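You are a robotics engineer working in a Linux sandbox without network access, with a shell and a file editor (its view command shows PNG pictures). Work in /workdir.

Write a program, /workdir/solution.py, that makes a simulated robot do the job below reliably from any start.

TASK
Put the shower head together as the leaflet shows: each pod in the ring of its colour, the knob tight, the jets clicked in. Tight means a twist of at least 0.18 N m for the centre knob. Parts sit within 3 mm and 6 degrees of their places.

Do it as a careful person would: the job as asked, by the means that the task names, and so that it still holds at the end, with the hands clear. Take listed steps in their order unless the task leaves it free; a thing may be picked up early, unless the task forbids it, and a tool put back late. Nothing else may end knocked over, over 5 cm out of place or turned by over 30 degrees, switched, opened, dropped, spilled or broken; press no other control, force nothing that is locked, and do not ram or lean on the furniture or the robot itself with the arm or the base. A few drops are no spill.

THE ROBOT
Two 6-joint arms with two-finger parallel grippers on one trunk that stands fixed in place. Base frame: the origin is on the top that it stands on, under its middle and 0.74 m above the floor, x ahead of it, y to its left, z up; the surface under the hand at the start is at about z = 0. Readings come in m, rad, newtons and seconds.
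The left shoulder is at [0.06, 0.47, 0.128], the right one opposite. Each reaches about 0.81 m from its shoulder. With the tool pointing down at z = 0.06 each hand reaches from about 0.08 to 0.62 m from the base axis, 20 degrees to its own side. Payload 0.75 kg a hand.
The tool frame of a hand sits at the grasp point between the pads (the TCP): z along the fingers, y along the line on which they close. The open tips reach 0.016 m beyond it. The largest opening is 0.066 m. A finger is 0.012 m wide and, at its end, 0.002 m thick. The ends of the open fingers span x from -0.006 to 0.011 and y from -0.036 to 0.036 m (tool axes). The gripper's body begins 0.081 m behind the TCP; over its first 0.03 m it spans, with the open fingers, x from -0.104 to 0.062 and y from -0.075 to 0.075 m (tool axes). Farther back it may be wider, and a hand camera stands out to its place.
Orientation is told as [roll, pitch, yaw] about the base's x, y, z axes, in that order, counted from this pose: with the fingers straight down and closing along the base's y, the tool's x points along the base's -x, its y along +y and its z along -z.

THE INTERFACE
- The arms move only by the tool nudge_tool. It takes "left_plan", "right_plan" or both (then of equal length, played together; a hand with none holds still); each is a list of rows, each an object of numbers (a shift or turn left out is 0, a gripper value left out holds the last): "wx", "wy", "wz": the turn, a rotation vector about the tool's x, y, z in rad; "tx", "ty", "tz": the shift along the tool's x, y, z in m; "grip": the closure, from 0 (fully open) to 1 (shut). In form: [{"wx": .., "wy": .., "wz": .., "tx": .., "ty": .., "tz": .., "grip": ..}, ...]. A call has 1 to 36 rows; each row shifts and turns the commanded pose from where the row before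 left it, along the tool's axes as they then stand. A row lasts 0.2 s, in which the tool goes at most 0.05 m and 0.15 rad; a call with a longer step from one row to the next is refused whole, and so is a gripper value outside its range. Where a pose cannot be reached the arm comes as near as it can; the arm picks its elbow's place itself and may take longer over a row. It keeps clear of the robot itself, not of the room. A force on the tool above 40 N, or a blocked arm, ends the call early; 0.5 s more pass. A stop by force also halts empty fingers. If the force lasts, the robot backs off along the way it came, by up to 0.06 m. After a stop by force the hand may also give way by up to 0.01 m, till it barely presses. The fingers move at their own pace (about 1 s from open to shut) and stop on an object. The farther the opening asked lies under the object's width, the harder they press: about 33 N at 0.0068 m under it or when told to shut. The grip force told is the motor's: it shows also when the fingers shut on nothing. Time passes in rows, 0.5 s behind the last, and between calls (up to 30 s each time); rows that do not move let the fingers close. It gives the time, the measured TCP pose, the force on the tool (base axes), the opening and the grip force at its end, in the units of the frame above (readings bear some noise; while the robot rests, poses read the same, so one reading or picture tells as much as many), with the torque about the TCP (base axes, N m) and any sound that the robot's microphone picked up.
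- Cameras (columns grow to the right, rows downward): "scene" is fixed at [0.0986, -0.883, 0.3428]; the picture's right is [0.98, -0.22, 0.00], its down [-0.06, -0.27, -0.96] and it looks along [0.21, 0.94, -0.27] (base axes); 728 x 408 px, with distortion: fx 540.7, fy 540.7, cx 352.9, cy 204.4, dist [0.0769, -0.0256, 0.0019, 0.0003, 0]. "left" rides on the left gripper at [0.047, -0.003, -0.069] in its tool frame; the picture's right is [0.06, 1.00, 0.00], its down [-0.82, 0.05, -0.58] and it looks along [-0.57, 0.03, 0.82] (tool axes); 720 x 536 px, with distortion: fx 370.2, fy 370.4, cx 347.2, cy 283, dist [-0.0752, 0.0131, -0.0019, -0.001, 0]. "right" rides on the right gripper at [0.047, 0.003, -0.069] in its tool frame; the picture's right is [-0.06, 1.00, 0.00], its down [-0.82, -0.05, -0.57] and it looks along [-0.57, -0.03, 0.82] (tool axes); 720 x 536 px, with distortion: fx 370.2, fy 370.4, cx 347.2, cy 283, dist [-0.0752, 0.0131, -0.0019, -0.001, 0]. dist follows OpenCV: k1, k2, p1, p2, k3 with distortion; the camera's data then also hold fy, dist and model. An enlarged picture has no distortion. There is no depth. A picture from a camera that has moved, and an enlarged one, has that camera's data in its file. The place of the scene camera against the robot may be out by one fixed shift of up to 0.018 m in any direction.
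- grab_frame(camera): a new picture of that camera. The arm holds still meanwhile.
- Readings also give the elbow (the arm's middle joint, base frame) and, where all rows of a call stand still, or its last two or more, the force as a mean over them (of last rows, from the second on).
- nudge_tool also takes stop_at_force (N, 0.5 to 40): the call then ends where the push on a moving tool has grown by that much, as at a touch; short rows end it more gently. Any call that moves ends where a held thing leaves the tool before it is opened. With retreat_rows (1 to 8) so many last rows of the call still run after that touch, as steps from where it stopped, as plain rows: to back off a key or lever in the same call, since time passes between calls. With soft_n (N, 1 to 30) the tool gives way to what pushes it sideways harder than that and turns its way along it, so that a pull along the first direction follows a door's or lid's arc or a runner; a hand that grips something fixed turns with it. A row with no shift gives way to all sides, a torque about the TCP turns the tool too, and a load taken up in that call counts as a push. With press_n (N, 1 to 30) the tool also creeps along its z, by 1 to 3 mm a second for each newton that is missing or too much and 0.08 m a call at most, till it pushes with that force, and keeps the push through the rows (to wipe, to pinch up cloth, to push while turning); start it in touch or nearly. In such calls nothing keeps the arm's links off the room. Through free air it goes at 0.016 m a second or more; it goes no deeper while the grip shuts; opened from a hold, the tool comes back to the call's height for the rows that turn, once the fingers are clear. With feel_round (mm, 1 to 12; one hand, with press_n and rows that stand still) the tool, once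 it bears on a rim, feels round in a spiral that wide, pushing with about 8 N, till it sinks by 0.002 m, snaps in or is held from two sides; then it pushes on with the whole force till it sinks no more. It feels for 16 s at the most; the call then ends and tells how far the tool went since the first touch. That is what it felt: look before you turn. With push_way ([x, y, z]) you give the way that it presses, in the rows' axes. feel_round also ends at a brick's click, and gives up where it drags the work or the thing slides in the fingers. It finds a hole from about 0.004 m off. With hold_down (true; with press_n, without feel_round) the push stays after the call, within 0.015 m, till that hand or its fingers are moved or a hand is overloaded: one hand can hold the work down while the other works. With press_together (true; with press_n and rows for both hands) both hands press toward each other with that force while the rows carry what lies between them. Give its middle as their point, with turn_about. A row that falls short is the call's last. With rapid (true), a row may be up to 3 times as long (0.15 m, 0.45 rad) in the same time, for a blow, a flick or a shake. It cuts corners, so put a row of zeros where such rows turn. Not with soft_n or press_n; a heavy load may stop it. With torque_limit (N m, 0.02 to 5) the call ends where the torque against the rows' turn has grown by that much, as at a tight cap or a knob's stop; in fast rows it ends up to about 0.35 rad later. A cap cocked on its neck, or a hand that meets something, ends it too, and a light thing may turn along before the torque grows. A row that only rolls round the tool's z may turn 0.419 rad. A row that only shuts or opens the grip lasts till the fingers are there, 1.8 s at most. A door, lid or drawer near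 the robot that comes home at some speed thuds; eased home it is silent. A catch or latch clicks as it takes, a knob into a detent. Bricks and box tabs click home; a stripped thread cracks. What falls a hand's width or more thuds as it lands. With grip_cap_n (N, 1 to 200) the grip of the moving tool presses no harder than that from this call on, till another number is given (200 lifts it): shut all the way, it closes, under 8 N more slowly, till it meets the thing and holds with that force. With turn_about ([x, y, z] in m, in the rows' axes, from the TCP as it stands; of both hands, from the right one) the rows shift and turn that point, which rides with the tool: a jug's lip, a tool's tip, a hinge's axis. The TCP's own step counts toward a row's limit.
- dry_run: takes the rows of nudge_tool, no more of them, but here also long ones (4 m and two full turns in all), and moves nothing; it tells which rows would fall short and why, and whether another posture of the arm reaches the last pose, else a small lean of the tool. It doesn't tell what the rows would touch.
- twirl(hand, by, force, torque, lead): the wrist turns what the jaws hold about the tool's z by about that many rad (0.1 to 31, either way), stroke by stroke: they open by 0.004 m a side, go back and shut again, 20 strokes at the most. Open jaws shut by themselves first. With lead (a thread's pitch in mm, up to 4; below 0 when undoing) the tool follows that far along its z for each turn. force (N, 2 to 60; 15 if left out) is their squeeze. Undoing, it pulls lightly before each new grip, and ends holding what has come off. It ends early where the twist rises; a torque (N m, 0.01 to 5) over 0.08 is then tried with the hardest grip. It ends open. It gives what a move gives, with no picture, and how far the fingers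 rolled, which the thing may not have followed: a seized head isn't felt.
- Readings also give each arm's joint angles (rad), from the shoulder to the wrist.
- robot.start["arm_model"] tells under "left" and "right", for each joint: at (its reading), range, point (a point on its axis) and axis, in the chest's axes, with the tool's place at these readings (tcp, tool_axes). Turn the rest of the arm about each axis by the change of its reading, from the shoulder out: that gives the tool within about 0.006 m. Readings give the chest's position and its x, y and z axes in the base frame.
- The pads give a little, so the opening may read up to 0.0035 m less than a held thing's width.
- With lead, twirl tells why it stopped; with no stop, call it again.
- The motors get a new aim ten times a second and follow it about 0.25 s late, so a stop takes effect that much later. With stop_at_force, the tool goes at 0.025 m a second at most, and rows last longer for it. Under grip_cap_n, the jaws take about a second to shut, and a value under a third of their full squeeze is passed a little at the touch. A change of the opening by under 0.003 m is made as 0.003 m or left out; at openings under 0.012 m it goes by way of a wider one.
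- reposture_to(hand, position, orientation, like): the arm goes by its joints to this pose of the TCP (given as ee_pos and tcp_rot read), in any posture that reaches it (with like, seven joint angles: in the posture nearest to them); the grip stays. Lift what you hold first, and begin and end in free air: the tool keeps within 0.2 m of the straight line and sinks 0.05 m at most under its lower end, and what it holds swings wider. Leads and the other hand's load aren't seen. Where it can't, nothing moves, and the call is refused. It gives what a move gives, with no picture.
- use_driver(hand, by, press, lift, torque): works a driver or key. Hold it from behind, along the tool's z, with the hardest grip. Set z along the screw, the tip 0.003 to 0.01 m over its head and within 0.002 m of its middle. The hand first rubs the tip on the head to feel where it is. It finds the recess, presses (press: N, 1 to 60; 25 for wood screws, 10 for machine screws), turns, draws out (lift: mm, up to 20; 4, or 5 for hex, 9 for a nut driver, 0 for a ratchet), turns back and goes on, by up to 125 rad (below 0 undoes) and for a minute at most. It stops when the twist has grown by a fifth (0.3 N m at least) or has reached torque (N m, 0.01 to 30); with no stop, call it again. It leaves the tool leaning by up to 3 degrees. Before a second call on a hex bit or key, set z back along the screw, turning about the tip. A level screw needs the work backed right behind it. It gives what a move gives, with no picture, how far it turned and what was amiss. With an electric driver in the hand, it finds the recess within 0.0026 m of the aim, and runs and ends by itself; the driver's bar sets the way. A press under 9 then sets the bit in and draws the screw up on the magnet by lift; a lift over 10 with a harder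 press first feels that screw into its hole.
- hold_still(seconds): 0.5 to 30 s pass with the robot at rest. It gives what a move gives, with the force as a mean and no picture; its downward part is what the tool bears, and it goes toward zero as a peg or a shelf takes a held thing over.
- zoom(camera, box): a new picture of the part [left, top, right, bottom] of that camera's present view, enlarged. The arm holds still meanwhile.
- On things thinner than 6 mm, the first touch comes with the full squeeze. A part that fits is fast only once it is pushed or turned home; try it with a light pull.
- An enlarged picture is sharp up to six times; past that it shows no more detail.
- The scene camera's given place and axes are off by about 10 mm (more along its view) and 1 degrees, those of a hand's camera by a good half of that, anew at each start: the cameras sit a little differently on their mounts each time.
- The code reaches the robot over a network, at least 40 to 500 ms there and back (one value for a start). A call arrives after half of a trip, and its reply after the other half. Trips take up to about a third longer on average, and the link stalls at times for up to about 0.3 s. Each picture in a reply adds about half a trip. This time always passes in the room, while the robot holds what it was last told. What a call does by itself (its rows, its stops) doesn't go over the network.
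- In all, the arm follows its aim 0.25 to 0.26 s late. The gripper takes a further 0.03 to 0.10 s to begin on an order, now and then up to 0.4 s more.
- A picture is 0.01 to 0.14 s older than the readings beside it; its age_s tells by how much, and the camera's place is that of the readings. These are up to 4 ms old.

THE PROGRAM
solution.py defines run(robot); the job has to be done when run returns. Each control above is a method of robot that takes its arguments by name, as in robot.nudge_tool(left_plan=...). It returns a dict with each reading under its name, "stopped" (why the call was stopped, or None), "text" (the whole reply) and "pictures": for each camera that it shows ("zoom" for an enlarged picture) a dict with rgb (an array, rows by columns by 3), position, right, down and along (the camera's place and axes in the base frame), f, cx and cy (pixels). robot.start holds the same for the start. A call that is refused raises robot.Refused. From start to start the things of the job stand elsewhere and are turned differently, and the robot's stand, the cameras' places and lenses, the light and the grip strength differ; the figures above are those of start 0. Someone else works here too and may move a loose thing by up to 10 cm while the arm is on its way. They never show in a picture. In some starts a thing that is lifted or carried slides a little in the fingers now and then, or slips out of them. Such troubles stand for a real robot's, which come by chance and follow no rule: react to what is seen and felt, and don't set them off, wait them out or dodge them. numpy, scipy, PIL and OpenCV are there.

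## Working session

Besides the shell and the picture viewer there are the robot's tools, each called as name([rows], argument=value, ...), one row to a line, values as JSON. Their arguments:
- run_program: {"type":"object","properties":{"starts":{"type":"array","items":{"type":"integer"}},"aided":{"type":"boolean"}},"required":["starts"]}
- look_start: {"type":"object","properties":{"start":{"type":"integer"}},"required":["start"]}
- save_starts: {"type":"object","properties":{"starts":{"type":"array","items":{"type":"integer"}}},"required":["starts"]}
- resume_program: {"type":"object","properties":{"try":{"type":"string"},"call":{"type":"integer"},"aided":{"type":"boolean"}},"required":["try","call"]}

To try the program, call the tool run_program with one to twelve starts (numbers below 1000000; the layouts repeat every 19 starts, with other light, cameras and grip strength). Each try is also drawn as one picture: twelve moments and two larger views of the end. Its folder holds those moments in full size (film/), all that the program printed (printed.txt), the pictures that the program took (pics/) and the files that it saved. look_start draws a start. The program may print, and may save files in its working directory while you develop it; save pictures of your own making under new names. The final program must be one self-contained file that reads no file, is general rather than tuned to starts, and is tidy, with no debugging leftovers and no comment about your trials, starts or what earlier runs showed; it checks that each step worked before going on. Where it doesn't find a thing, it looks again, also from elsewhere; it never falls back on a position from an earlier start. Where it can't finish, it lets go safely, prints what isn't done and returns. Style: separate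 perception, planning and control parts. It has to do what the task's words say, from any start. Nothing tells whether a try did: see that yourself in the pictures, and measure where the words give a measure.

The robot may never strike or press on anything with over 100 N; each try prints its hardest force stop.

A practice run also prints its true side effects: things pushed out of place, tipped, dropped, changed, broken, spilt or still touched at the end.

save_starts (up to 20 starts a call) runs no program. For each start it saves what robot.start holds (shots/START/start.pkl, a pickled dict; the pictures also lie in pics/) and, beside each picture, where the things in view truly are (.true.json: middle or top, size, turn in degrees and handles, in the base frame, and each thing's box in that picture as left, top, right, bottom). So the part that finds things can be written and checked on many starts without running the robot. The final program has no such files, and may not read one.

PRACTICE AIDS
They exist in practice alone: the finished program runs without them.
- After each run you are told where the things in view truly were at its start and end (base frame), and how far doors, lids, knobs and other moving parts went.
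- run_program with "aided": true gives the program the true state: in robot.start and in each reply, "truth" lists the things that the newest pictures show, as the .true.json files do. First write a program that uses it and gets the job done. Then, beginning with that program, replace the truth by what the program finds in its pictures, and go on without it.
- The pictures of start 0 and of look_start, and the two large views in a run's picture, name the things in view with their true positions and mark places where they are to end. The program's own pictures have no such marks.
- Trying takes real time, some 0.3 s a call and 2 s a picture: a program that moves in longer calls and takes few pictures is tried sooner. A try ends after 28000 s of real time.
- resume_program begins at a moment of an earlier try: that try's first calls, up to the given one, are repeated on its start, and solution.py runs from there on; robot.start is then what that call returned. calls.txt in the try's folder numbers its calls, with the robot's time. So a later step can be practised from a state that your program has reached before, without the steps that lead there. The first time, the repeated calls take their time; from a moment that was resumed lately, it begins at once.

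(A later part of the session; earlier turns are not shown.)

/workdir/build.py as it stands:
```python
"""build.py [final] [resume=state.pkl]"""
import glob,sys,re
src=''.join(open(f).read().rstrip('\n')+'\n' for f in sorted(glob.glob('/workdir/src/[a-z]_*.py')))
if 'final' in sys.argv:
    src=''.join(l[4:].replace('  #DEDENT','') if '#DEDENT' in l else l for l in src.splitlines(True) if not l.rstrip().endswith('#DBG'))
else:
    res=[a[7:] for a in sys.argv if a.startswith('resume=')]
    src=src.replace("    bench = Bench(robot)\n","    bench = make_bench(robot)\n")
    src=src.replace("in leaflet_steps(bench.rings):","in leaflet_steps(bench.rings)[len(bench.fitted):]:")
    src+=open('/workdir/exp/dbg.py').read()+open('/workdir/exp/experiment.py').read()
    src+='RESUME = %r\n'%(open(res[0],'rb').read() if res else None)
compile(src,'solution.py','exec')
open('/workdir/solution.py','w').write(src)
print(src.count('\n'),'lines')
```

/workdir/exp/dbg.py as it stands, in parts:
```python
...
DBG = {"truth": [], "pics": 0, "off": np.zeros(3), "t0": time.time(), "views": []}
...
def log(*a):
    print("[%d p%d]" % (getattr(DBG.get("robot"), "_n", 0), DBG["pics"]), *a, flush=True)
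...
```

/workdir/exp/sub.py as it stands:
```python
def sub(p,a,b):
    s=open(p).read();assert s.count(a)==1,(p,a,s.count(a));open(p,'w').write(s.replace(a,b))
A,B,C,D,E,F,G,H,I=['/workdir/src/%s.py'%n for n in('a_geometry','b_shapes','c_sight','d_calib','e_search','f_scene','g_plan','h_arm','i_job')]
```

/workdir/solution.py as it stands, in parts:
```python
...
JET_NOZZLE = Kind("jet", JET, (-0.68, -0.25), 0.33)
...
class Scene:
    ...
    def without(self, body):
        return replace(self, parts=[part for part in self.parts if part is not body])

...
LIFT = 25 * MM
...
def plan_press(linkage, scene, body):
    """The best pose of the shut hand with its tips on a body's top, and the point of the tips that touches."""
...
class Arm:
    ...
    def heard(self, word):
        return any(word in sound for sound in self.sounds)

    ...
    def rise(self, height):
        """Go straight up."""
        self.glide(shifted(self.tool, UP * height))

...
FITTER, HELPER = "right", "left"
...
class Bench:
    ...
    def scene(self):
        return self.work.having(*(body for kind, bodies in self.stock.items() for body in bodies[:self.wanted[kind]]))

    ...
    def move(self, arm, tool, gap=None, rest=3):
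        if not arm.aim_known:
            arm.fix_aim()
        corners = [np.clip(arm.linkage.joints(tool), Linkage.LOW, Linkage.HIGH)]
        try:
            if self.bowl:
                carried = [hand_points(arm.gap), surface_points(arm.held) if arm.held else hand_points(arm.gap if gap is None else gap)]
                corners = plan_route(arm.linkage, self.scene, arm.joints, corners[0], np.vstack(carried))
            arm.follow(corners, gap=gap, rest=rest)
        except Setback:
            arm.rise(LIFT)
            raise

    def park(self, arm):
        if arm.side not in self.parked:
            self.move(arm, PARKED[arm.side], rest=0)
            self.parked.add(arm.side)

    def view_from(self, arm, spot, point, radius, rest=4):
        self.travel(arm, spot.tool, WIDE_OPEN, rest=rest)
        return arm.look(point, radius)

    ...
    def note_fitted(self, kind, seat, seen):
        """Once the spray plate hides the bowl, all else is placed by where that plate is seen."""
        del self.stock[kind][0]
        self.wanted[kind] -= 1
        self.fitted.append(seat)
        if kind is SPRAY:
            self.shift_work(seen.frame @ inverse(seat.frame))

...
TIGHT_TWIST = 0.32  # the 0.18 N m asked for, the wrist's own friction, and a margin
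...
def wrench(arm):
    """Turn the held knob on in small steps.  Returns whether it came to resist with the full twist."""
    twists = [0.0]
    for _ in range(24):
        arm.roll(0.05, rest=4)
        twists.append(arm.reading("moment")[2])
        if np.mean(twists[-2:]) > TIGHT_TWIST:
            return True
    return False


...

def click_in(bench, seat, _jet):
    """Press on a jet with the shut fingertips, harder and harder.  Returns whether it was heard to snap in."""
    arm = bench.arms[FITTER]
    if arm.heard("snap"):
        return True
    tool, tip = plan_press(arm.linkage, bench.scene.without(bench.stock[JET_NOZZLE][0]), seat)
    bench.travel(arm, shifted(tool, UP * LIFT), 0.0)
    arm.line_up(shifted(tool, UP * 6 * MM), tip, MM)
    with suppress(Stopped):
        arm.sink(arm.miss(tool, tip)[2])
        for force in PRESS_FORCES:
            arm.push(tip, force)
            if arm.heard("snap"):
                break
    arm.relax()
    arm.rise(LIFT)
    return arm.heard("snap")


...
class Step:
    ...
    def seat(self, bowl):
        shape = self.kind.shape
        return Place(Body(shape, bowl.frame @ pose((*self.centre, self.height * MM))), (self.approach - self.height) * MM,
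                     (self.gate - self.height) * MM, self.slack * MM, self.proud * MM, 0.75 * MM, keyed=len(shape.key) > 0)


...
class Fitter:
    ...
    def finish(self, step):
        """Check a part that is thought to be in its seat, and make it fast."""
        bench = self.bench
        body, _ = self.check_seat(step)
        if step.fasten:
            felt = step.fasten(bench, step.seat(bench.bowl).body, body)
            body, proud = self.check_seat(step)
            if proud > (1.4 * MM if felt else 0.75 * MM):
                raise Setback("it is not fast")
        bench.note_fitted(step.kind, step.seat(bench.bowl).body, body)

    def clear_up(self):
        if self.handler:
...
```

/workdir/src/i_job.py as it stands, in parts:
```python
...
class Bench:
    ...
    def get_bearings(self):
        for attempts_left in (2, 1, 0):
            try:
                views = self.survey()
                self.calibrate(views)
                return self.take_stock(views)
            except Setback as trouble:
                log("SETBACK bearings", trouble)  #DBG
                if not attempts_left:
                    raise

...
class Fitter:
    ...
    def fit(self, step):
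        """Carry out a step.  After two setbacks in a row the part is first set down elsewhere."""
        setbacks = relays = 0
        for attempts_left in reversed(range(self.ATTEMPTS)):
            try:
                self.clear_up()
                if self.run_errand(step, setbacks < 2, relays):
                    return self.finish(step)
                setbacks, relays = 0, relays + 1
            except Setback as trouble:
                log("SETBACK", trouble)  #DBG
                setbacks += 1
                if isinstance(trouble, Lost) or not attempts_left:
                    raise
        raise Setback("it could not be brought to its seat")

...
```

run_program(starts=[100,101,102,103,104,105,106,107])

```text
start 100: the program ran to its end; ended at 1959 s after 696 calls; force stops 0; side effects: none; picture: runs/023_start100/film.png
truly, at the start (base frame, m): clay bead pod middle [0.199, 0.219, 0.011], turned 93.0 degrees; mineral bead pod middle [0.204, 0.055, 0.008], turned -172.0 degrees; carbon bead pod middle [0.191, 0.118, 0.008], turned -13.0 degrees; flow limiter middle [0.349, -0.147, 0.02], turned 105.0 degrees; channel plate middle [0.379, 0.169, 0.02], turned 158.0 degrees; massage rotor middle [0.417, 0.051, 0.018], turned 85.0 degrees; spray plate middle [0.426, -0.238, 0.019], turned 116.0 degrees; jet nozzle middle [0.383, -0.142, 0.02], turned 94.0 degrees; jet nozzle middle [0.189, -0.233, 0.008], turned -154.0 degrees; jet nozzle middle [0.206, -0.192, 0.008], turned -91.0 degrees; jet nozzle middle [0.325, -0.346, 0.02], turned -69.0 degrees; centre knob middle [0.453, -0.344, 0.021], turned 27.0 degrees; shower head body middle [0.354, -0.07, 0.044], turned -90.0 degrees; shower head parts board middle [0.36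, -0.07, 0.015], turned -90.0 degrees; shower head leaflet middle [0.614, -0.049, 0.133], turned -88.0 degrees; small yellow t-shirt middle [0.295, 0.417, 0.03], its own corners (two of the hem, then the upper outer ends) [[0.241, 0.401, 0.001], [0.253, 0.463, 0.001], [0.277, 0.513, 0.001], [0.34, 0.399, 0.001]], the middle of its top edge [0.283, 0.468, 0.033], 21% lying open
truly, at the end (base frame, m): clay bead pod middle [0.416, -0.099, 0.026], turned 14.0 degrees; flow limiter middle [0.387, -0.07, 0.026], turned 60.0 degrees; channel plate middle [0.416, -0.07, 0.042], turned -89.0 degrees; massage rotor middle [0.416, -0.071, 0.044], turned 87.0 degrees; spray plate middle [0.416, -0.071, 0.058], turned -89.0 degrees; jet nozzle middle [0.439, -0.046, 0.059], turned 93.0 degrees; jet nozzle middle [0.392, -0.095, 0.059], turned -154.0 degrees; jet nozzle middle [0.44, -0.094, 0.059], turned -152.0 degrees; jet nozzle middle [0.391, -0.047, 0.059], turned 13.0 degrees; centre knob middle [0.416, -0.07, 0.073], turned 16.0 degrees; small yellow t-shirt middle [0.295, 0.417, 0.03], its own corners (two of the hem, then the upper outer ends) [[0.241, 0.401, 0.001], [0.253, 0.463, 0.001], [0.277, 0.513, 0.001], [0.34, 0.399, 0.001]], the middle of its top edge [0.283, 0.468, 0.033], 21% lying open; hand towel middle [0.116, -0.658, 0.433], its own corners [[-0.005, -0.662, 0.305], [0.234, -0.669, 0.307], [0.232, -0.646, 0.315], [-0.002, -0.651, 0.316]], 6% lying open; shower head body middle [0.355, -0.07, 0.044], turned -90.0 degrees; shower head parts board middle [0.36, -0.07, 0.015], turned -90.0 degrees
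truly, parts that move: teal gift box inner wall turns from 90 (shut) to 0 (open) degrees: -0 at the start, -0 to -0 on the way, -0 at the end
The shower head is put together.

start 101: the program ran to its end; ended at 2095 s after 764 calls; force stops 0; side effects: none; picture: runs/023_start101/film.png
truly, at the start (base frame, m): clay bead pod middle [0.174, 0.204, 0.008], turned 120.0 degrees; mineral bead pod middle [0.2, 0.224, 0.008], turned 167.0 degrees; carbon bead pod middle [0.228, 0.075, 0.02], turned 21.0 degrees; flow limiter middle [0.277, 0.102, 0.02], turned -138.0 degrees; channel plate middle [0.358, 0.19, 0.02], turned -11.0 degrees; massage rotor middle [0.474, 0.055, 0.018], turned -166.0 degrees; spray plate middle [0.428, -0.197, 0.019], turned -80.0 degrees; jet nozzle middle [0.47, -0.287, 0.02], turned -106.0 degrees; jet nozzle middle [0.266, -0.377, 0.02], turned -60.0 degrees; jet nozzle middle [0.243, -0.232, 0.02], turned -158.0 degrees; jet nozzle middle [0.422, -0.381, 0.02], turned -88.0 degrees; centre knob middle [0.47, -0.367, 0.021], turned 70.0 degrees; shower head body middle [0.354, -0.07, 0.044], turned -90.0 degrees; shower head parts board middle [0.36, -0.07, 0.015], turned -90.0 degrees; shower head leaflet middle [0.634, -0.027, 0.133], turned -91.0 degrees; small yellow t-shirt middle [0.295, 0.417, 0.03], its own corners (two of the hem, then the upper outer ends) [[0.241, 0.401, 0.001], [0.254, 0.463, 0.001], [0.277, 0.512, 0.001], [0.34, 0.399, 0.001]], the middle of its top edge [0.283, 0.468, 0.033], 21% lying open
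truly, at the end (base frame, m): flow limiter middle [0.388, -0.07, 0.026], turned -48.0 degrees; channel plate middle [0.416, -0.07, 0.042], turned -91.0 degrees; massage rotor middle [0.417, -0.07, 0.044], turned -135.0 degrees; spray plate middle [0.416, -0.071, 0.058], turned -90.0 degrees; jet nozzle middle [0.392, -0.095, 0.059], turned 165.0 degrees; jet nozzle middle [0.392, -0.047, 0.059], turned -22.0 degrees; jet nozzle middle [0.44, -0.047, 0.059], turned -157.0 degrees; jet nozzle middle [0.44, -0.095, 0.059], turned 7.0 degrees; centre knob middle [0.416, -0.07, 0.073], turned -54.0 degrees; small yellow t-shirt middle [0.295, 0.417, 0.03], its own corners (two of the hem, then the upper outer ends) [[0.241, 0.401, 0.001], [0.254, 0.463, 0.001], [0.277, 0.512, 0.001], [0.34, 0.399, 0.001]], the middle of its top edge [0.283, 0.468, 0.033], 21% lying open; hand towel middle [0.116, -0.659, 0.433], its own corners [[-0.005, -0.662, 0.305], [0.234, -0.669, 0.307], [0.232, -0.646, 0.315], [-0.002, -0.651, 0.316]], 6% lying open; shower head body middle [0.355, -0.07, 0.044], turned -90.0 degrees; shower head parts board middle [0.36, -0.07, 0.015], turned -90.0 degrees
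The shower head is put together.

start 102: the program ran to its end; ended at 1872 s after 691 calls; force stops 0; side effects: none; picture: runs/023_start102/film.png
truly, at the start (base frame, m): clay bead pod middle [0.189, 0.162, 0.008], turned -167.0 degrees; mineral bead pod middle [0.248, 0.242, 0.02], turned -99.0 degrees; carbon bead pod middle [0.236, 0.198, 0.02], turned -117.0 degrees; flow limiter middle [0.377, 0.028, 0.02], turned 0.0 degrees; channel plate middle [0.34, 0.214, 0.02], turned -90.0 degrees; massage rotor middle [0.482, 0.052, 0.018], turned 177.0 degrees; spray plate middle [0.356, -0.281, 0.019], turned 129.0 degrees; jet nozzle middle [0.321, 0.118, 0.02], turned -119.0 degrees; jet nozzle middle [0.257, -0.173, 0.02], turned 60.0 degrees; jet nozzle middle [0.212, -0.407, 0.008], turned -93.0 degrees; jet nozzle middle [0.455, -0.38, 0.02], turned -119.0 degrees; centre knob middle [0.403, -0.391, 0.021], turned -96.0 degrees; small yellow t-shirt middle [0.295, 0.417, 0.03], its own corners (two of the hem, then the upper outer ends) [[0.241, 0.401, 0.001], [0.254, 0.463, 0.001], [0.277, 0.512, 0.001], [0.34, 0.399, 0.001]], the middle of its top edge [0.283, 0.468, 0.033], 21% lying open; shower head body middle [0.354, -0.07, 0.044], turned -90.0 degrees; shower head parts board middle [0.36, -0.07, 0.015], turned -90.0 degrees; shower head leaflet middle [0.63, -0.05, 0.133], turned -89.0 degrees
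truly, at the end (base frame, m): channel plate middle [0.414, -0.07, 0.042], turned -89.0 degrees; spray plate middle [0.415, -0.07, 0.058], turned -90.0 degrees; jet nozzle middle [0.439, -0.046, 0.059], turned -126.0 degrees; jet nozzle middle [0.39, -0.094, 0.059], turned 62.0 degrees; jet nozzle middle [0.439, -0.094, 0.059], turned 4.0 degrees; jet nozzle middle [0.391, -0.046, 0.059], turned -105.0 degrees; centre knob middle [0.415, -0.07, 0.073], turned -84.0 degrees; small yellow t-shirt middle [0.295, 0.417, 0.03], its own corners (two of the hem, then the upper outer ends) [[0.241, 0.401, 0.001], [0.254, 0.463, 0.001], [0.277, 0.512, 0.001], [0.34, 0.399, 0.001]], the middle of its top edge [0.283, 0.468, 0.033], 21% lying open; shower head body middle [0.353, -0.07, 0.044], turned -90.0 degrees; shower head parts board middle [0.36, -0.07, 0.015], turned -90.0 degrees
The shower head is put together.

start 103: the program ran to its end; ended at 1926 s after 727 calls; force stops 0; side effects: none; picture: runs/023_start103/film.png
truly, at the start (base frame, m): clay bead pod middle [0.275, 0.155, 0.02], turned -90.0 degrees; mineral bead pod middle [0.209, 0.193, 0.008], turned -61.0 degrees; carbon bead pod middle [0.181, 0.083, 0.008], turned -146.0 degrees; flow limiter middle [0.391, 0.038, 0.02], turned -164.0 degrees; channel plate middle [0.286, 0.243, 0.02], turned -91.0 degrees; massage rotor middle [0.332, 0.081, 0.018], turned 117.0 degrees; spray plate middle [0.429, -0.217, 0.019], turned 162.0 degrees; jet nozzle middle [0.307, -0.156, 0.02], turned -135.0 degrees; jet nozzle middle [0.208, -0.186, 0.008], turned -124.0 degrees; jet nozzle middle [0.361, -0.337, 0.02], turned -29.0 degrees; centre knob middle [0.467, -0.332, 0.021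], turned 53.0 degrees; shower head body middle [0.354, -0.07, 0.044], turned -90.0 degrees; shower head parts board middle [0.36, -0.07, 0.015], turned -90.0 degrees; shower head leaflet middle [0.613, -0.158, 0.133], turned -91.0 degrees; small yellow t-shirt middle [0.295, 0.417, 0.03], its own corners (two of the hem, then the upper outer ends) [[0.241, 0.401, 0.001], [0.254, 0.463, 0.001], [0.277, 0.512, 0.001], [0.34, 0.399, 0.001]], the middle of its top edge [0.283, 0.468, 0.033], 21% lying open
truly, at the end (base frame, m): clay bead pod middle [0.416, -0.098, 0.026], turned -75.0 degrees; flow limiter middle [0.387, -0.07, 0.026], turned -59.0 degrees; channel plate middle [0.416, -0.07, 0.042], turned -89.0 degrees; massage rotor middle [0.416, -0.07, 0.044], turned 117.0 degrees; spray plate middle [0.416, -0.07, 0.058], turned -90.0 degrees; jet nozzle middle [0.392, -0.046, 0.059], turned -85.0 degrees; jet nozzle middle [0.44, -0.094, 0.059], turned 18.0 degrees; jet nozzle middle [0.392, -0.094, 0.059], turned -116.0 degrees; jet nozzle middle [0.44, -0.045, 0.059], turned -27.0 degrees; centre knob middle [0.416, -0.069, 0.073], turned -49.0 degrees; small yellow t-shirt middle [0.295, 0.417, 0.03], its own corners (two of the hem, then the upper outer ends) [[0.241, 0.401, 0.001], [0.254, 0.463, 0.001], [0.277, 0.512, 0.001], [0.34, 0.399, 0.001]], the middle of its top edge [0.283, 0.468, 0.033], 21% lying open; shower head body middle [0.354, -0.07, 0.044], turned -90.0 degrees; shower head parts board middle [0.36, -0.069, 0.015], turned -90.0 degrees; shower head leaflet middle [0.613, -0.158, 0.133], turned -91.0 degrees
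The shower head is put together.

start 104: the program ran to its end; ended at 1815 s after 683 calls; force stops 0; side effects: none; picture: runs/023_start104/film.png
truly, at the start (base frame, m): clay bead pod middle [0.182, -0.176, 0.008], turned -177.0 degrees; mineral bead pod middle [0.212, 0.151, 0.012], turned 172.0 degrees; carbon bead pod middle [0.183, 0.058, 0.008], turned 126.0 degrees; flow limiter middle [0.379, 0.013, 0.02], turned -63.0 degrees; channel plate middle [0.42, 0.165, 0.02], turned -84.0 degrees; massage rotor middle [0.372, 0.075, 0.018], turned -90.0 degrees; spray plate middle [0.405, -0.225, 0.019], turned -90.0 degrees; jet nozzle middle [0.298, -0.217, 0.02], turned 35.0 degrees; jet nozzle middle [0.279, -0.418, 0.006], turned 40.0 degrees; jet nozzle middle [0.239, -0.194, 0.02], turned 115.0 degrees; jet nozzle middle [0.323, -0.304, 0.02], turned 123.0 degrees; centre knob middle [0.43, -0.36, 0.021], turned 2.0 degrees; small yellow t-shirt middle [0.295, 0.417, 0.03], its own corners (two of the hem, then the upper outer ends) [[0.241, 0.401, 0.001], [0.254, 0.463, 0.001], [0.277, 0.512, 0.001], [0.34, 0.399, 0.001]], the middle of its top edge [0.283, 0.468, 0.033], 21% lying open
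truly, at the end (base frame, m): channel plate middle [0.416, -0.07, 0.042], turned -90.0 degrees; spray plate middle [0.416, -0.071, 0.058], turned -90.0 degrees; jet nozzle middle [0.392, -0.046, 0.059], turned 6.0 degrees; jet nozzle middle [0.44, -0.095, 0.059], turned -49.0 degrees; jet nozzle middle [0.392, -0.095, 0.059], turned 115.0 degrees; jet nozzle middle [0.44, -0.047, 0.059], turned 123.0 degrees; centre knob middle [0.416, -0.07, 0.073], turned -15.0 degrees; small yellow t-shirt middle [0.295, 0.417, 0.03], its own corners (two of the hem, then the upper outer ends) [[0.241, 0.401, 0.001], [0.254, 0.463, 0.001], [0.277, 0.512, 0.001], [0.34, 0.399, 0.001]], the middle of its top edge [0.283, 0.468, 0.033], 21% lying open; shower head body middle [0.355, -0.07, 0.044], turned -90.0 degrees; shower head parts board middle [0.36, -0.07, 0.015], turned -90.0 degrees
The shower head is put together.

start 105: the program ran to its end; ended at 1969 s after 767 calls; force stops 0; side effects: none; picture: runs/023_start105/film.png
truly, at the start (base frame, m): clay bead pod middle [0.177, 0.214, 0.008], turned -104.0 degrees; mineral bead pod middle [0.234, 0.059, 0.02], turned 106.0 degrees; carbon bead pod middle [0.231, 0.222, 0.02], turned 149.0 degrees; flow limiter middle [0.347, 0.137, 0.02], turned -102.0 degrees; channel plate middle [0.476, 0.222, 0.02], turned 116.0 degrees; massage rotor middle [0.385, 0.048, 0.018], turned -99.0 degrees; spray plate middle [0.366, -0.21, 0.019], turned -69.0 degrees; jet nozzle middle [0.33, 0.026, 0.02], turned 105.0 degrees; jet nozzle middle [0.266, -0.147, 0.02], turned -103.0 degrees; jet nozzle middle [0.195, -0.198, 0.008], turned 148.0 degrees; jet nozzle middle [0.449, -0.443, 0.006],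 turned -1.0 degrees; centre knob middle [0.44, -0.335, 0.021], turned 57.0 degrees; shower head body middle [0.354, -0.07, 0.044], turned -90.0 degrees; shower head parts board middle [0.36, -0.07, 0.015], turned -90.0 degrees; shower head leaflet middle [0.62, -0.07, 0.133], turned -90.0 degrees; small yellow t-shirt middle [0.295, 0.417, 0.03], its own corners (two of the hem, then the upper outer ends) [[0.241, 0.401, 0.001], [0.254, 0.463, 0.001], [0.277, 0.512, 0.001], [0.34, 0.399, 0.001]], the middle of its top edge [0.283, 0.468, 0.033], 21% lying open
truly, at the end (base frame, m): flow limiter middle [0.386, -0.07, 0.026], turned -176.0 degrees; channel plate middle [0.416, -0.069, 0.042], turned -91.0 degrees; massage rotor middle [0.416, -0.069, 0.044], turned -99.0 degrees; spray plate middle [0.415, -0.069, 0.058], turned -89.0 degrees; jet nozzle middle [0.439, -0.045, 0.059], turned 104.0 degrees; jet nozzle middle [0.391, -0.045, 0.059], turned -65.0 degrees; jet nozzle middle [0.392, -0.093, 0.059], turned 145.0 degrees; jet nozzle middle [0.44, -0.093, 0.059], turned 72.0 degrees; centre knob middle [0.416, -0.069, 0.073], turned 48.0 degrees; small yellow t-shirt middle [0.295, 0.417, 0.03], its own corners (two of the hem, then the upper outer ends) [[0.241, 0.401, 0.001], [0.254, 0.463, 0.001], [0.277, 0.512, 0.001], [0.34, 0.399, 0.001]], the middle of its top edge [0.283, 0.468, 0.033], 21% lying open; hand towel middle [0.116, -0.659, 0.433], its own corners [[-0.005, -0.662, 0.305], [0.234, -0.669, 0.307], [0.232, -0.646, 0.315], [-0.002, -0.651, 0.316]], 6% lying open; shower head body middle [0.354, -0.07, 0.044], turned -90.0 degrees; shower head parts board middle [0.36, -0.07, 0.015], turned -90.0 degrees
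The shower head is put together.

start 106: the program ran to its end; ended at 1756 s after 652 calls; force stops 0; side effects: none; picture: runs/023_start106/film.png
truly, at the start (base frame, m): clay bead pod middle [0.273, 0.126, 0.02], turned 22.0 degrees; mineral bead pod middle [0.177, 0.175, 0.008], turned 38.0 degrees; carbon bead pod middle [0.239, 0.197, 0.02], turned -78.0 degrees; flow limiter middle [0.319, 0.078, 0.02], turned -122.0 degrees; channel plate middle [0.399, 0.27, 0.018], turned 14.0 degrees; massage rotor middle [0.453, 0.022, 0.018], turned -95.0 degrees; spray plate middle [0.405, -0.225, 0.019], turned -90.0 degrees; jet nozzle middle [0.388, 0.018, 0.02], turned -75.0 degrees; jet nozzle middle [0.213, -0.206, 0.008], turned 107.0 degrees; jet nozzle middle [0.185, -0.234, 0.008], turned 95.0 degrees; jet nozzle middle [0.469, -0.386, 0.02], turned 153.0 degrees; centre knob middle [0.307, -0.409, 0.016], turned -19.0 degrees; shower head body middle [0.354, -0.07, 0.044], turned -90.0 degrees; shower head parts board middle [0.36, -0.07, 0.015], turned -90.0 degrees; shower head leaflet middle [0.616, -0.028, 0.133], turned -88.0 degrees; small yellow t-shirt middle [0.295, 0.417, 0.03], its own corners (two of the hem, then the upper outer ends) [[0.241, 0.401, 0.001], [0.254, 0.463, 0.001], [0.277, 0.512, 0.001], [0.34, 0.399, 0.001]], the middle of its top edge [0.283, 0.468, 0.033], 21% lying open
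truly, at the end (base frame, m): clay bead pod middle [0.416, -0.099, 0.026], turned -150.0 degrees; flow limiter middle [0.387, -0.07, 0.026], turned -17.0 degrees; channel plate middle [0.417, -0.07, 0.042], turned -91.0 degrees; massage rotor middle [0.417, -0.071, 0.044], turned -94.0 degrees; spray plate middle [0.416, -0.07, 0.058], turned -91.0 degrees; jet nozzle middle [0.441, -0.046, 0.059], turned -75.0 degrees; jet nozzle middle [0.393, -0.046, 0.059], turned 84.0 degrees; jet nozzle middle [0.44, -0.094, 0.059], turned 140.0 degrees; jet nozzle middle [0.392, -0.094, 0.059], turned 54.0 degrees; centre knob middle [0.416, -0.07, 0.073], turned 79.0 degrees; small yellow t-shirt middle [0.295, 0.417, 0.03], its own corners (two of the hem, then the upper outer ends) [[0.241, 0.401, 0.001], [0.254, 0.463, 0.001], [0.277, 0.512, 0.001], [0.34, 0.399, 0.001]], the middle of its top edge [0.283, 0.468, 0.033], 21% lying open; hand towel middle [0.116, -0.659, 0.433], its own corners [[-0.005, -0.662, 0.305], [0.234, -0.669, 0.307], [0.232, -0.646, 0.315], [-0.002, -0.651, 0.316]], 6% lying open; shower head body middle [0.355, -0.07, 0.044], turned -90.0 degrees; shower head parts board middle [0.36, -0.07, 0.015], turned -90.0 degrees
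The shower head is put together.

start 107: the program ran to its end; ended at 1923 s after 635 calls; force stops 0; side effects: none; picture: runs/023_start107/film.png
truly, at the start (base frame, m): clay bead pod middle [0.197, 0.093, 0.008], turned -53.0 degrees; mineral bead pod middle [0.18, 0.157, 0.008], turned 12.0 degrees; carbon bead pod middle [0.199, 0.195, 0.008], turned 89.0 degrees; flow limiter middle [0.283, -0.154, 0.02], turned -37.0 degrees; channel plate middle [0.434, 0.221, 0.02], turned 150.0 degrees; massage rotor middle [0.343, 0.085, 0.018], turned 47.0 degrees; spray plate middle [0.379, -0.251, 0.019], turned -179.0 degrees; jet nozzle middle [0.314, 0.004, 0.02], turned 168.0 degrees; jet nozzle middle [0.275, -0.255, 0.022], turned -90.0 degrees; jet nozzle middle [0.275, -0.3, 0.022], turned -90.0 degrees; jet nozzle middle [0.315, -0.41, 0.008], turned 165.0 degrees; centre knob middle [0.307, -0.343, 0.021], turned 22.0 degrees; shower head body middle [0.354, -0.07, 0.044], turned -90.0 degrees; shower head parts board middle [0.36, -0.07, 0.015], turned -90.0 degrees; shower head leaflet middle [0.625, -0.088, 0.133], turned -87.0 degrees; hand towel middle [0.116, -0.658, 0.433], its own corners [[-0.005, -0.662, 0.305], [0.234, -0.669, 0.307], [0.232, -0.646, 0.315], [-0.002, -0.651, 0.316]], 6% lying open
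truly, at the end (base frame, m): carbon bead pod middle [0.414, -0.041, 0.026], turned 103.0 degrees; flow limiter middle [0.386, -0.07, 0.026], turned -90.0 degrees; channel plate middle [0.414, -0.07, 0.042], turned -91.0 degrees; massage rotor middle [0.414, -0.07, 0.044], turned 23.0 degrees; spray plate middle [0.414, -0.07, 0.058], turned -91.0 degrees; jet nozzle middle [0.439, -0.046, 0.059], turned 168.0 degrees; jet nozzle middle [0.391, -0.046, 0.059], turned -28.0 degrees; jet nozzle middle [0.438, -0.094, 0.059], turned -35.0 degrees; jet nozzle middle [0.39, -0.094, 0.059], turned 150.0 degrees; centre knob middle [0.414, -0.07, 0.073], turned 20.0 degrees; small yellow t-shirt middle [0.295, 0.417, 0.03], its own corners (two of the hem, then the upper outer ends) [[0.241, 0.401, 0.001], [0.253, 0.463, 0.001], [0.277, 0.513, 0.001], [0.34, 0.399, 0.001]], the middle of its top edge [0.283, 0.468, 0.033], 21% lying open; hand towel middle [0.116, -0.658, 0.433], its own corners [[-0.005, -0.662, 0.305], [0.234, -0.669, 0.307], [0.232, -0.646, 0.315], [-0.002, -0.651, 0.316]], 6% lying open; shower head body middle [0.353, -0.07, 0.044], turned -90.0 degrees; shower head parts board middle [0.36, -0.07, 0.015], turned -90.0 degrees
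The shower head is put together.
```

View /workdir/runs/023_start101/film.png

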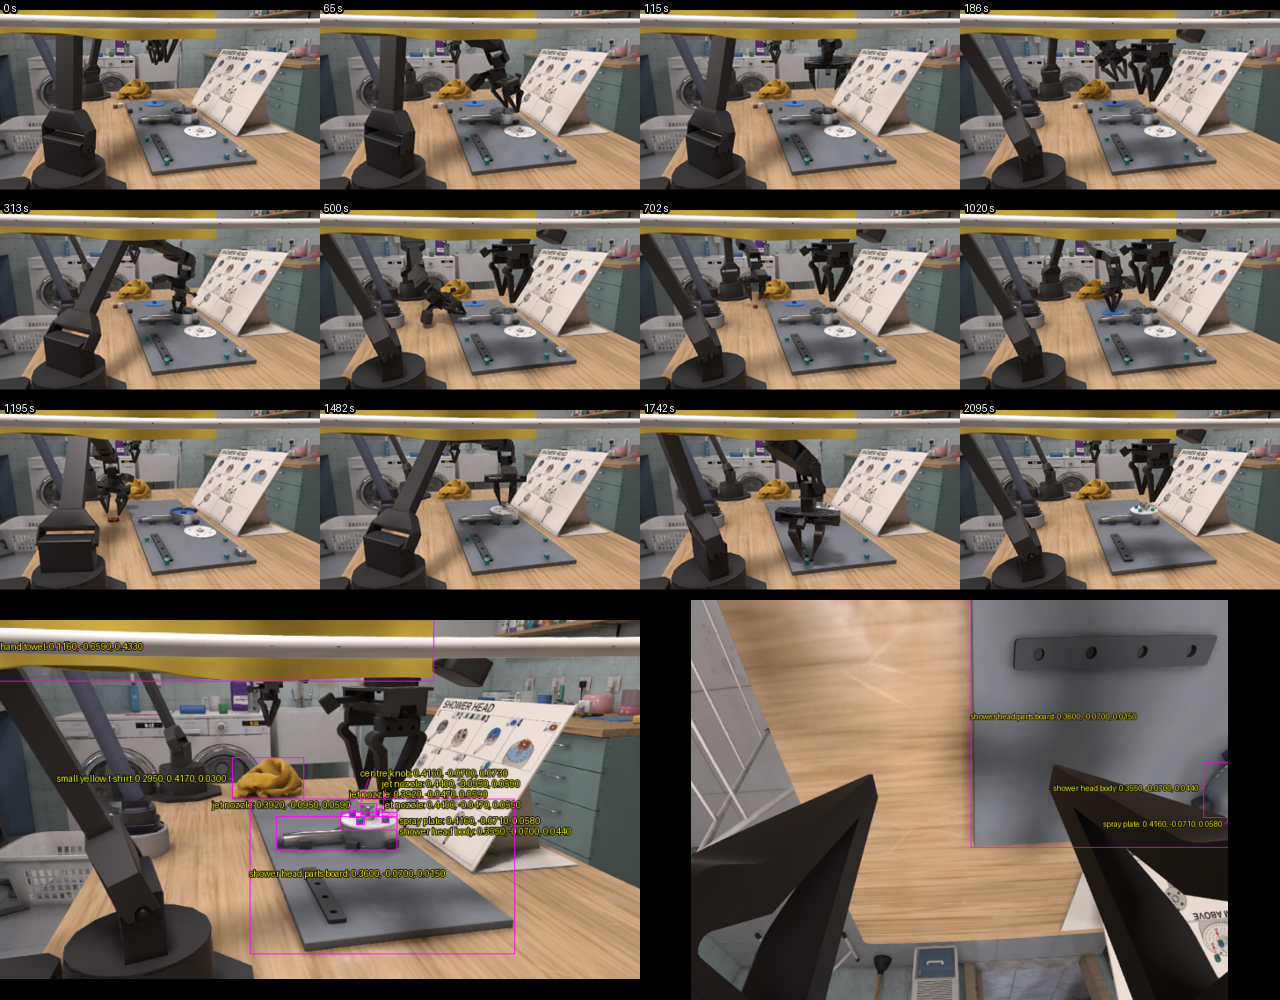

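```bash
cd /workdir; ls runs/023_start101; ls runs/023_start101/pics | wc -l; sed -n '1,5p;480,500p' runs/023_start101/calls.txt | cut -c1-260; grep -c -i "snap" runs/023_start10*/calls.txt
```

```text
calls.txt
film
film.png
pics
printed.txt
solution.py
396
1 0.8 s reposture_to
2 3.3 s nudge_tool
3 4.2 s reposture_to
4 6.4 s nudge_tool
5 6.6 s zoom
480 1279.8 s reposture_to
481 1287.3 s nudge_tool
482 1295.0 s nudge_tool
483 1297.8 s nudge_tool
484 1300.1 s nudge_tool
485 1301.7 s nudge_tool
486 1304.0 s nudge_tool
487 1307.2 s nudge_tool
488 1307.3 s zoom
489 1309.0 s reposture_to
490 1316.5 s nudge_tool
491 1324.4 s nudge_tool
492 1332.0 s nudge_tool
493 1339.7 s nudge_tool
494 1347.3 s nudge_tool
495 1347.5 s zoom
496 1350.9 s nudge_tool
497 1353.8 s nudge_tool
498 1355.8 s nudge_tool
499 1357.1 s nudge_tool
500 1358.6 s nudge_tool
runs/023_start100/calls.txt:0
runs/023_start101/calls.txt:0
runs/023_start102/calls.txt:0
runs/023_start103/calls.txt:0
runs/023_start104/calls.txt:0
runs/023_start105/calls.txt:0
runs/023_start106/calls.txt:0
runs/023_start107/calls.txt:0
```

```bash
cd /workdir && python - <<'EOF'
import glob,re,numpy as np
np.set_printoptions(precision=2,suppress=True,linewidth=200)
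for f in sorted(glob.glob('runs/0[12][0-9]_start*/printed.txt')):
    s=open(f).read()
    ends=[float(m) for m in re.findall(r'\] +end .*\] \[[-\d.]+, [-\d.]+, ([-\d.]+)\] roll',s)]
    w=re.findall(r'wrench.*(\[[^\]]*\])',s)
    if ends: print(f[5:-12].ljust(12),'free',np.array(ends),'|',[x[-46:] for x in w])
EOF
```

```text
018_start13  free [ 0.05  0.04  0.05  0.07  0.05  0.    0.04 -0.13] | ['0.0, 0.14, 0.17, 0.22, 0.29, 0.29, 0.31, 0.37]']
018_start15  free [ 0.    0.08  0.02  0.06  0.06  0.04  0.03 -0.2 ] | ['[0.0, 0.16, 0.2, 0.24, 0.27, 0.31, 0.36]']
018_start18  free [ 0.08  0.05  0.06  0.03  0.05  0.04  0.07 -0.31] | ['[0.0, 0.38, 0.41]']
018_start2   free [ 0.04  0.06  0.03  0.02  0.05  0.03  0.04 -0.25] | ['[0.0, 0.24, 0.34, 0.34]']
018_start8   free [ 0.01  0.06  0.03  0.03  0.04  0.03  0.05 -0.24] | ['[0.0, 0.22, 0.27, 0.27, 0.32, 0.34]']
019_start23  free [ 0.03  0.07  0.02  0.03  0.06  0.04  0.02 -0.16] | ['.21, 0.14, 0.19, 0.25, 0.27, 0.28, 0.33, 0.36]']
019_start25  free [ 0.06  0.01  0.07  0.07  0.06  0.05  0.04 -0.07] | ['0.0, 0.11, 0.16, 0.24, 0.23, 0.26, 0.36, 0.33]']
019_start26  free [ 0.1   0.02  0.05  0.08 -0.01  0.05  0.04 -0.36] | ['[0.0, 0.18, 0.39, 0.38]']
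019_start29  free [ 0.05  0.02  0.    0.06  0.05  0.03  0.05 -0.16] | ['.24, 0.18, 0.25, 0.29, 0.28, 0.17, 0.33, 0.32]']
019_start31  free [ 0.03  0.04  0.06  0.03  0.05  0.02  0.02 -0.1 ] | ['0.0, 0.06, 0.15, 0.18, 0.22, 0.26, 0.32, 0.33]']
019_start35  free [ 0.04  0.02  0.02  0.06  0.05  0.02  0.02 -0.32] | ['[0.0, 0.19, 0.46]']
019_start36  free [ 0.05  0.07  0.03  0.05  0.04  0.02  0.02 -0.16] | ['[0.0, 0.18, 0.23, 0.27, 0.31, 0.33, 0.37]']
020_start38  free [ 0.02  0.07  0.    0.01  0.01  0.02  0.03 -0.22] | ['[0.0, 0.21, 0.3, 0.33, 0.36]']
020_start39  free [ 0.07  0.02  0.04  0.01  0.07  0.03  0.05 -0.2 ] | ['[0.0, 0.17, 0.23, 0.27, 0.32, 0.37]']
020_start41  free [ 0.05  0.06  0.05  0.05  0.06  0.05  0.05 -0.22] | ['[0.0, 0.21, 0.24, 0.29, 0.31, 0.41]']
020_start43  free [ 0.05  0.05  0.06  0.01  0.06  0.02  0.04 -0.28] | ['[0.0, 0.16, 0.26, 0.29, 0.33, 0.34]']
020_start47  free [ 0.02  0.05  0.03  0.09  0.03  0.05  0.06 -0.28] | ['[0.0, 0.32, 0.36]']
020_start52  free [ 0.07  0.03  0.    0.02  0.02  0.07  0.04 -0.14] | ['[0.0, 0.15, 0.19, 0.21, 0.29, 0.31, 0.33, 0.4]']
020_start56  free [ 0.02  0.07  0.03  0.04  0.04  0.06  0.06 -0.21] | ['0.22, 0.26, 0.29, 0.12, 0.22, 0.3, 0.32, 0.36]']
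021_start46  free [ 0.05  0.04  0.05  0.05  0.06  0.07  0.   -0.3 ] | ['0.0, 0.06, 0.14, 0.18, 0.24, 0.26, 0.33, 0.41]']
021_start48  free [ 0.02  0.05  0.04  0.03  0.05  0.06  0.03 -0.32] | ['0.16, 0.28, 0.23, 0.19, 0.2, 0.25, 0.29, 0.37]']
021_start51  free [ 0.03  0.01  0.06  0.03  0.06  0.06  0.06 -0.18] | ['.29, 0.23, 0.24, 0.19, 0.19, 0.25, 0.33, 0.34]']
021_start53  free [ 0.05  0.01  0.03  0.04  0.02  0.04  0.07 -0.14] | ['0.07, 0.14, 0.24, 0.26, 0.32, 0.3, 0.34, 0.33]']
021_start54  free [ 0.04  0.02  0.05  0.04  0.05  0.05  0.05 -0.12] | ['[0.0, 0.17, 0.2, 0.24, 0.26, 0.3, 0.39]']
021_start68  free [ 0.04  0.03  0.03  0.02 -0.01  0.02  0.09 -0.16] | ['[0.0, 0.2, 0.22, 0.26, 0.29, 0.36]']
022_start59  free [ 0.02  0.01  0.01  0.02  0.06  0.04  0.04 -0.1 ] | [' 0.28, 0.23, 0.18, 0.06, 0.24, 0.34, 0.3, 0.4]']
022_start64  free [ 0.03  0.    0.05  0.04  0.01  0.05  0.07 -0.22] | ['[0.0, 0.2, 0.28, 0.35, 0.33]']
022_start65  free [ 0.01  0.01  0.05  0.05  0.03  0.04  0.04 -0.18] | ['[0.0, 0.24, 0.26, 0.33, 0.35]']
022_start73  free [ 0.03  0.04  0.05  0.03  0.05  0.03  0.02 -0.27] | ['[0.0, 0.11, 0.21, 0.1, 0.18, 0.21, 0.29, 0.44]']
022_start74  free [ 0.01  0.07  0.05  0.02  0.05  0.05  0.04 -0.13] | [' 0.13, 0.19, 0.2, 0.23, 0.23, 0.29, 0.35, 0.4]']
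022_start75  free [ 0.04  0.03  0.03  0.04  0.05  0.07  0.03 -0.33] | ['[0.0, 0.3, 0.34, 0.33]']
```

```bash
cd /workdir && python - <<'EOF'
exec(open('exp/sub.py').read())
sub(I,"""        if np.mean(twists[-2:]) > TIGHT_TWIST:
            log("   wrench", twists)  #DBG
""","""        if (twist := np.mean(twists[-2:])) > TIGHT_TWIST:
            log("   wrench", twists)  #DBG
            print(f"The knob resists a twist of {twist:.2f} N m.")
""")
sub(I,"""    arm = bench.arms[FITTER]
    if arm.heard("snap"):
        return True
    tool, tip = plan_press(arm.linkage, bench.scene.without(bench.stock[JET_NOZZLE][0]), seat)
""","""    tool, tip = plan_press(arm.linkage, bench.scene.without(bench.stock[JET_NOZZLE][0]), seat)
""")
sub(I,"""def click_in(bench, seat, _jet):
    \"\"\"Press on a jet with the shut fingertips, harder and harder.  Returns whether it was heard to snap in.\"\"\"
""","""def press_on(bench, arm, seat):
    \"\"\"Press on a jet with the shut fingertips, harder and harder, till it snaps in.\"\"\"
""")
sub(I,"""    arm.rise(LIFT)
    return arm.heard("snap")
""","""    arm.rise(LIFT)


def click_in(bench, seat, _jet):
    \"\"\"Press a jet home, unless it went home as it was set down.  Returns whether it was heard to snap in.\"\"\"
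    arm = bench.arms[FITTER]
    if not arm.heard("snap"):
        press_on(bench, arm, seat)
    print("The jet clicked in." if arm.heard("snap") else "No click was heard.")
    return arm.heard("snap")
""")
sub(I,"""        bench.note_fitted(step.kind, step.seat(bench.bowl).body, body)
""","""        bench.note_fitted(step.kind, step.seat(bench.bowl).body, body)
        print(f"The {step.kind.name} is in its seat.")
""")
sub(I,"""                log("SETBACK", trouble)  #DBG
                setbacks += 1
""","""                log("SETBACK", trouble)  #DBG
                print(f"Setback with the {step.kind.name}: {trouble}.")
                setbacks += 1
""")
sub(I,"""                log("SETBACK bearings", trouble)  #DBG
""","""                log("SETBACK bearings", trouble)  #DBG
                print(f"Setback in looking over the bench: {trouble}.")
""")
EOF
python build.py final && python exp/unused.py && cp solution.py final_b.py && sed -n '/^def wrench/,/^@dataclass/p' solution.py
cat > exp/report.py <<'EOF'
import sys,glob,re
for f in sorted(glob.glob('/workdir/runs/%s_start*/printed.txt'%sys.argv[1])):
    s=open(f).read()
    print(f.split('/')[-2],'seats',s.count('in its seat.')-s.count('not seen in its seat'),'clicks',s.count('clicked in'),'noclick',s.count('No click'),re.findall(r'twist of ([\d.]+)',s),[l for l in s.splitlines() if l.startswith(('Setback','Given'))])
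EOF
```

```text
2310 lines
never read: ['_', '__add__', '__getitem__', '__init__', '__len__', 'run']
click_in {'_jet'}
search_table {'_kind'}
longest [135, 136, 136, 136, 136, 137, 137, 137]
['        tones = cv2.transform(np.log(picture["rgb"].astype(np.float32) + 20), self.TONES)']
["TIGHT_TWIST = 0.32  # the 0.18 N m asked for, the wrist's own friction, and a margin"]
def wrench(arm):
    """Turn the held knob on in small steps.  Returns whether it came to resist with the full twist."""
    twists = [0.0]
    for _ in range(24):
        arm.roll(0.05, rest=4)
        twists.append(arm.reading("moment")[2])
        if (twist := np.mean(twists[-2:])) > TIGHT_TWIST:
            print(f"The knob resists a twist of {twist:.2f} N m.")
            return True
    return False


def tighten(bench, seat, knob):
    """Screw the knob down, stroke by stroke, till the wrist meets the twist that it needs."""
    arm, width, snug = bench.arms[FITTER], 2 * KNOB.radius, False
    grasp = plan_turning_grasp(arm.linkage, seat, -STROKE / 2)
    first_grasp, middle = shifted(grasp, UP * (knob.middle - seat.middle)[2] / 2), shifted(grasp, -UP * 3 * MM)
    bench.travel(arm, shifted(first_grasp, UP * LIFT), width + 2 * LETTING_GO)
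    try:
        arm.close_in(first_grasp, PINCH, 13 * MM, 1.2 * MM)
        for _ in range(MOST_STROKES):
            arm.set_gap(0)
            if abs(arm.gap - width) > 3.5 * MM:
                raise Setback("the fingers missed the knob")
            arm.float_about(middle)
            if snug and wrench(arm):
                return True
            snug = not snug and spin_down(arm)
            if snug:
                arm.float_about(middle)
            arm.set_gap(width + LETTING_GO)
            arm.roll(-STROKE / 2 - arm.joints[5])
            middle = shifted(middle, -0.5 * arm.miss(shifted(grasp, -UP * MM), PINCH))
        raise Setback("the knob does not come tight")
    finally:
        arm.set_gap(width + LETTING_GO)
        arm.rise(LIFT)


def press_on(bench, arm, seat):
    """Press on a jet with the shut fingertips, harder and harder, till it snaps in."""
    tool, tip = plan_press(arm.linkage, bench.scene.without(bench.stock[JET_NOZZLE][0]), seat)
    bench.travel(arm, shifted(tool, UP * LIFT), 0.0)
    arm.line_up(shifted(tool, UP * 6 * MM), tip, MM)
    with suppress(Stopped):
        arm.sink(arm.miss(tool, tip)[2])
        for force in PRESS_FORCES:
            arm.push(tip, force)
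            if arm.heard("snap"):
                break
    arm.relax()
    arm.rise(LIFT)


def click_in(bench, seat, _jet):
    """Press a jet home, unless it went home as it was set down.  Returns whether it was heard to snap in."""
    arm = bench.arms[FITTER]
    if not arm.heard("snap"):
        press_on(bench, arm, seat)
    print("The jet clicked in." if arm.heard("snap") else "No click was heard.")
    return arm.heard("snap")


# =============================================================================
# The job: the leaflet's steps
# =============================================================================

@dataclass(frozen=True)
```

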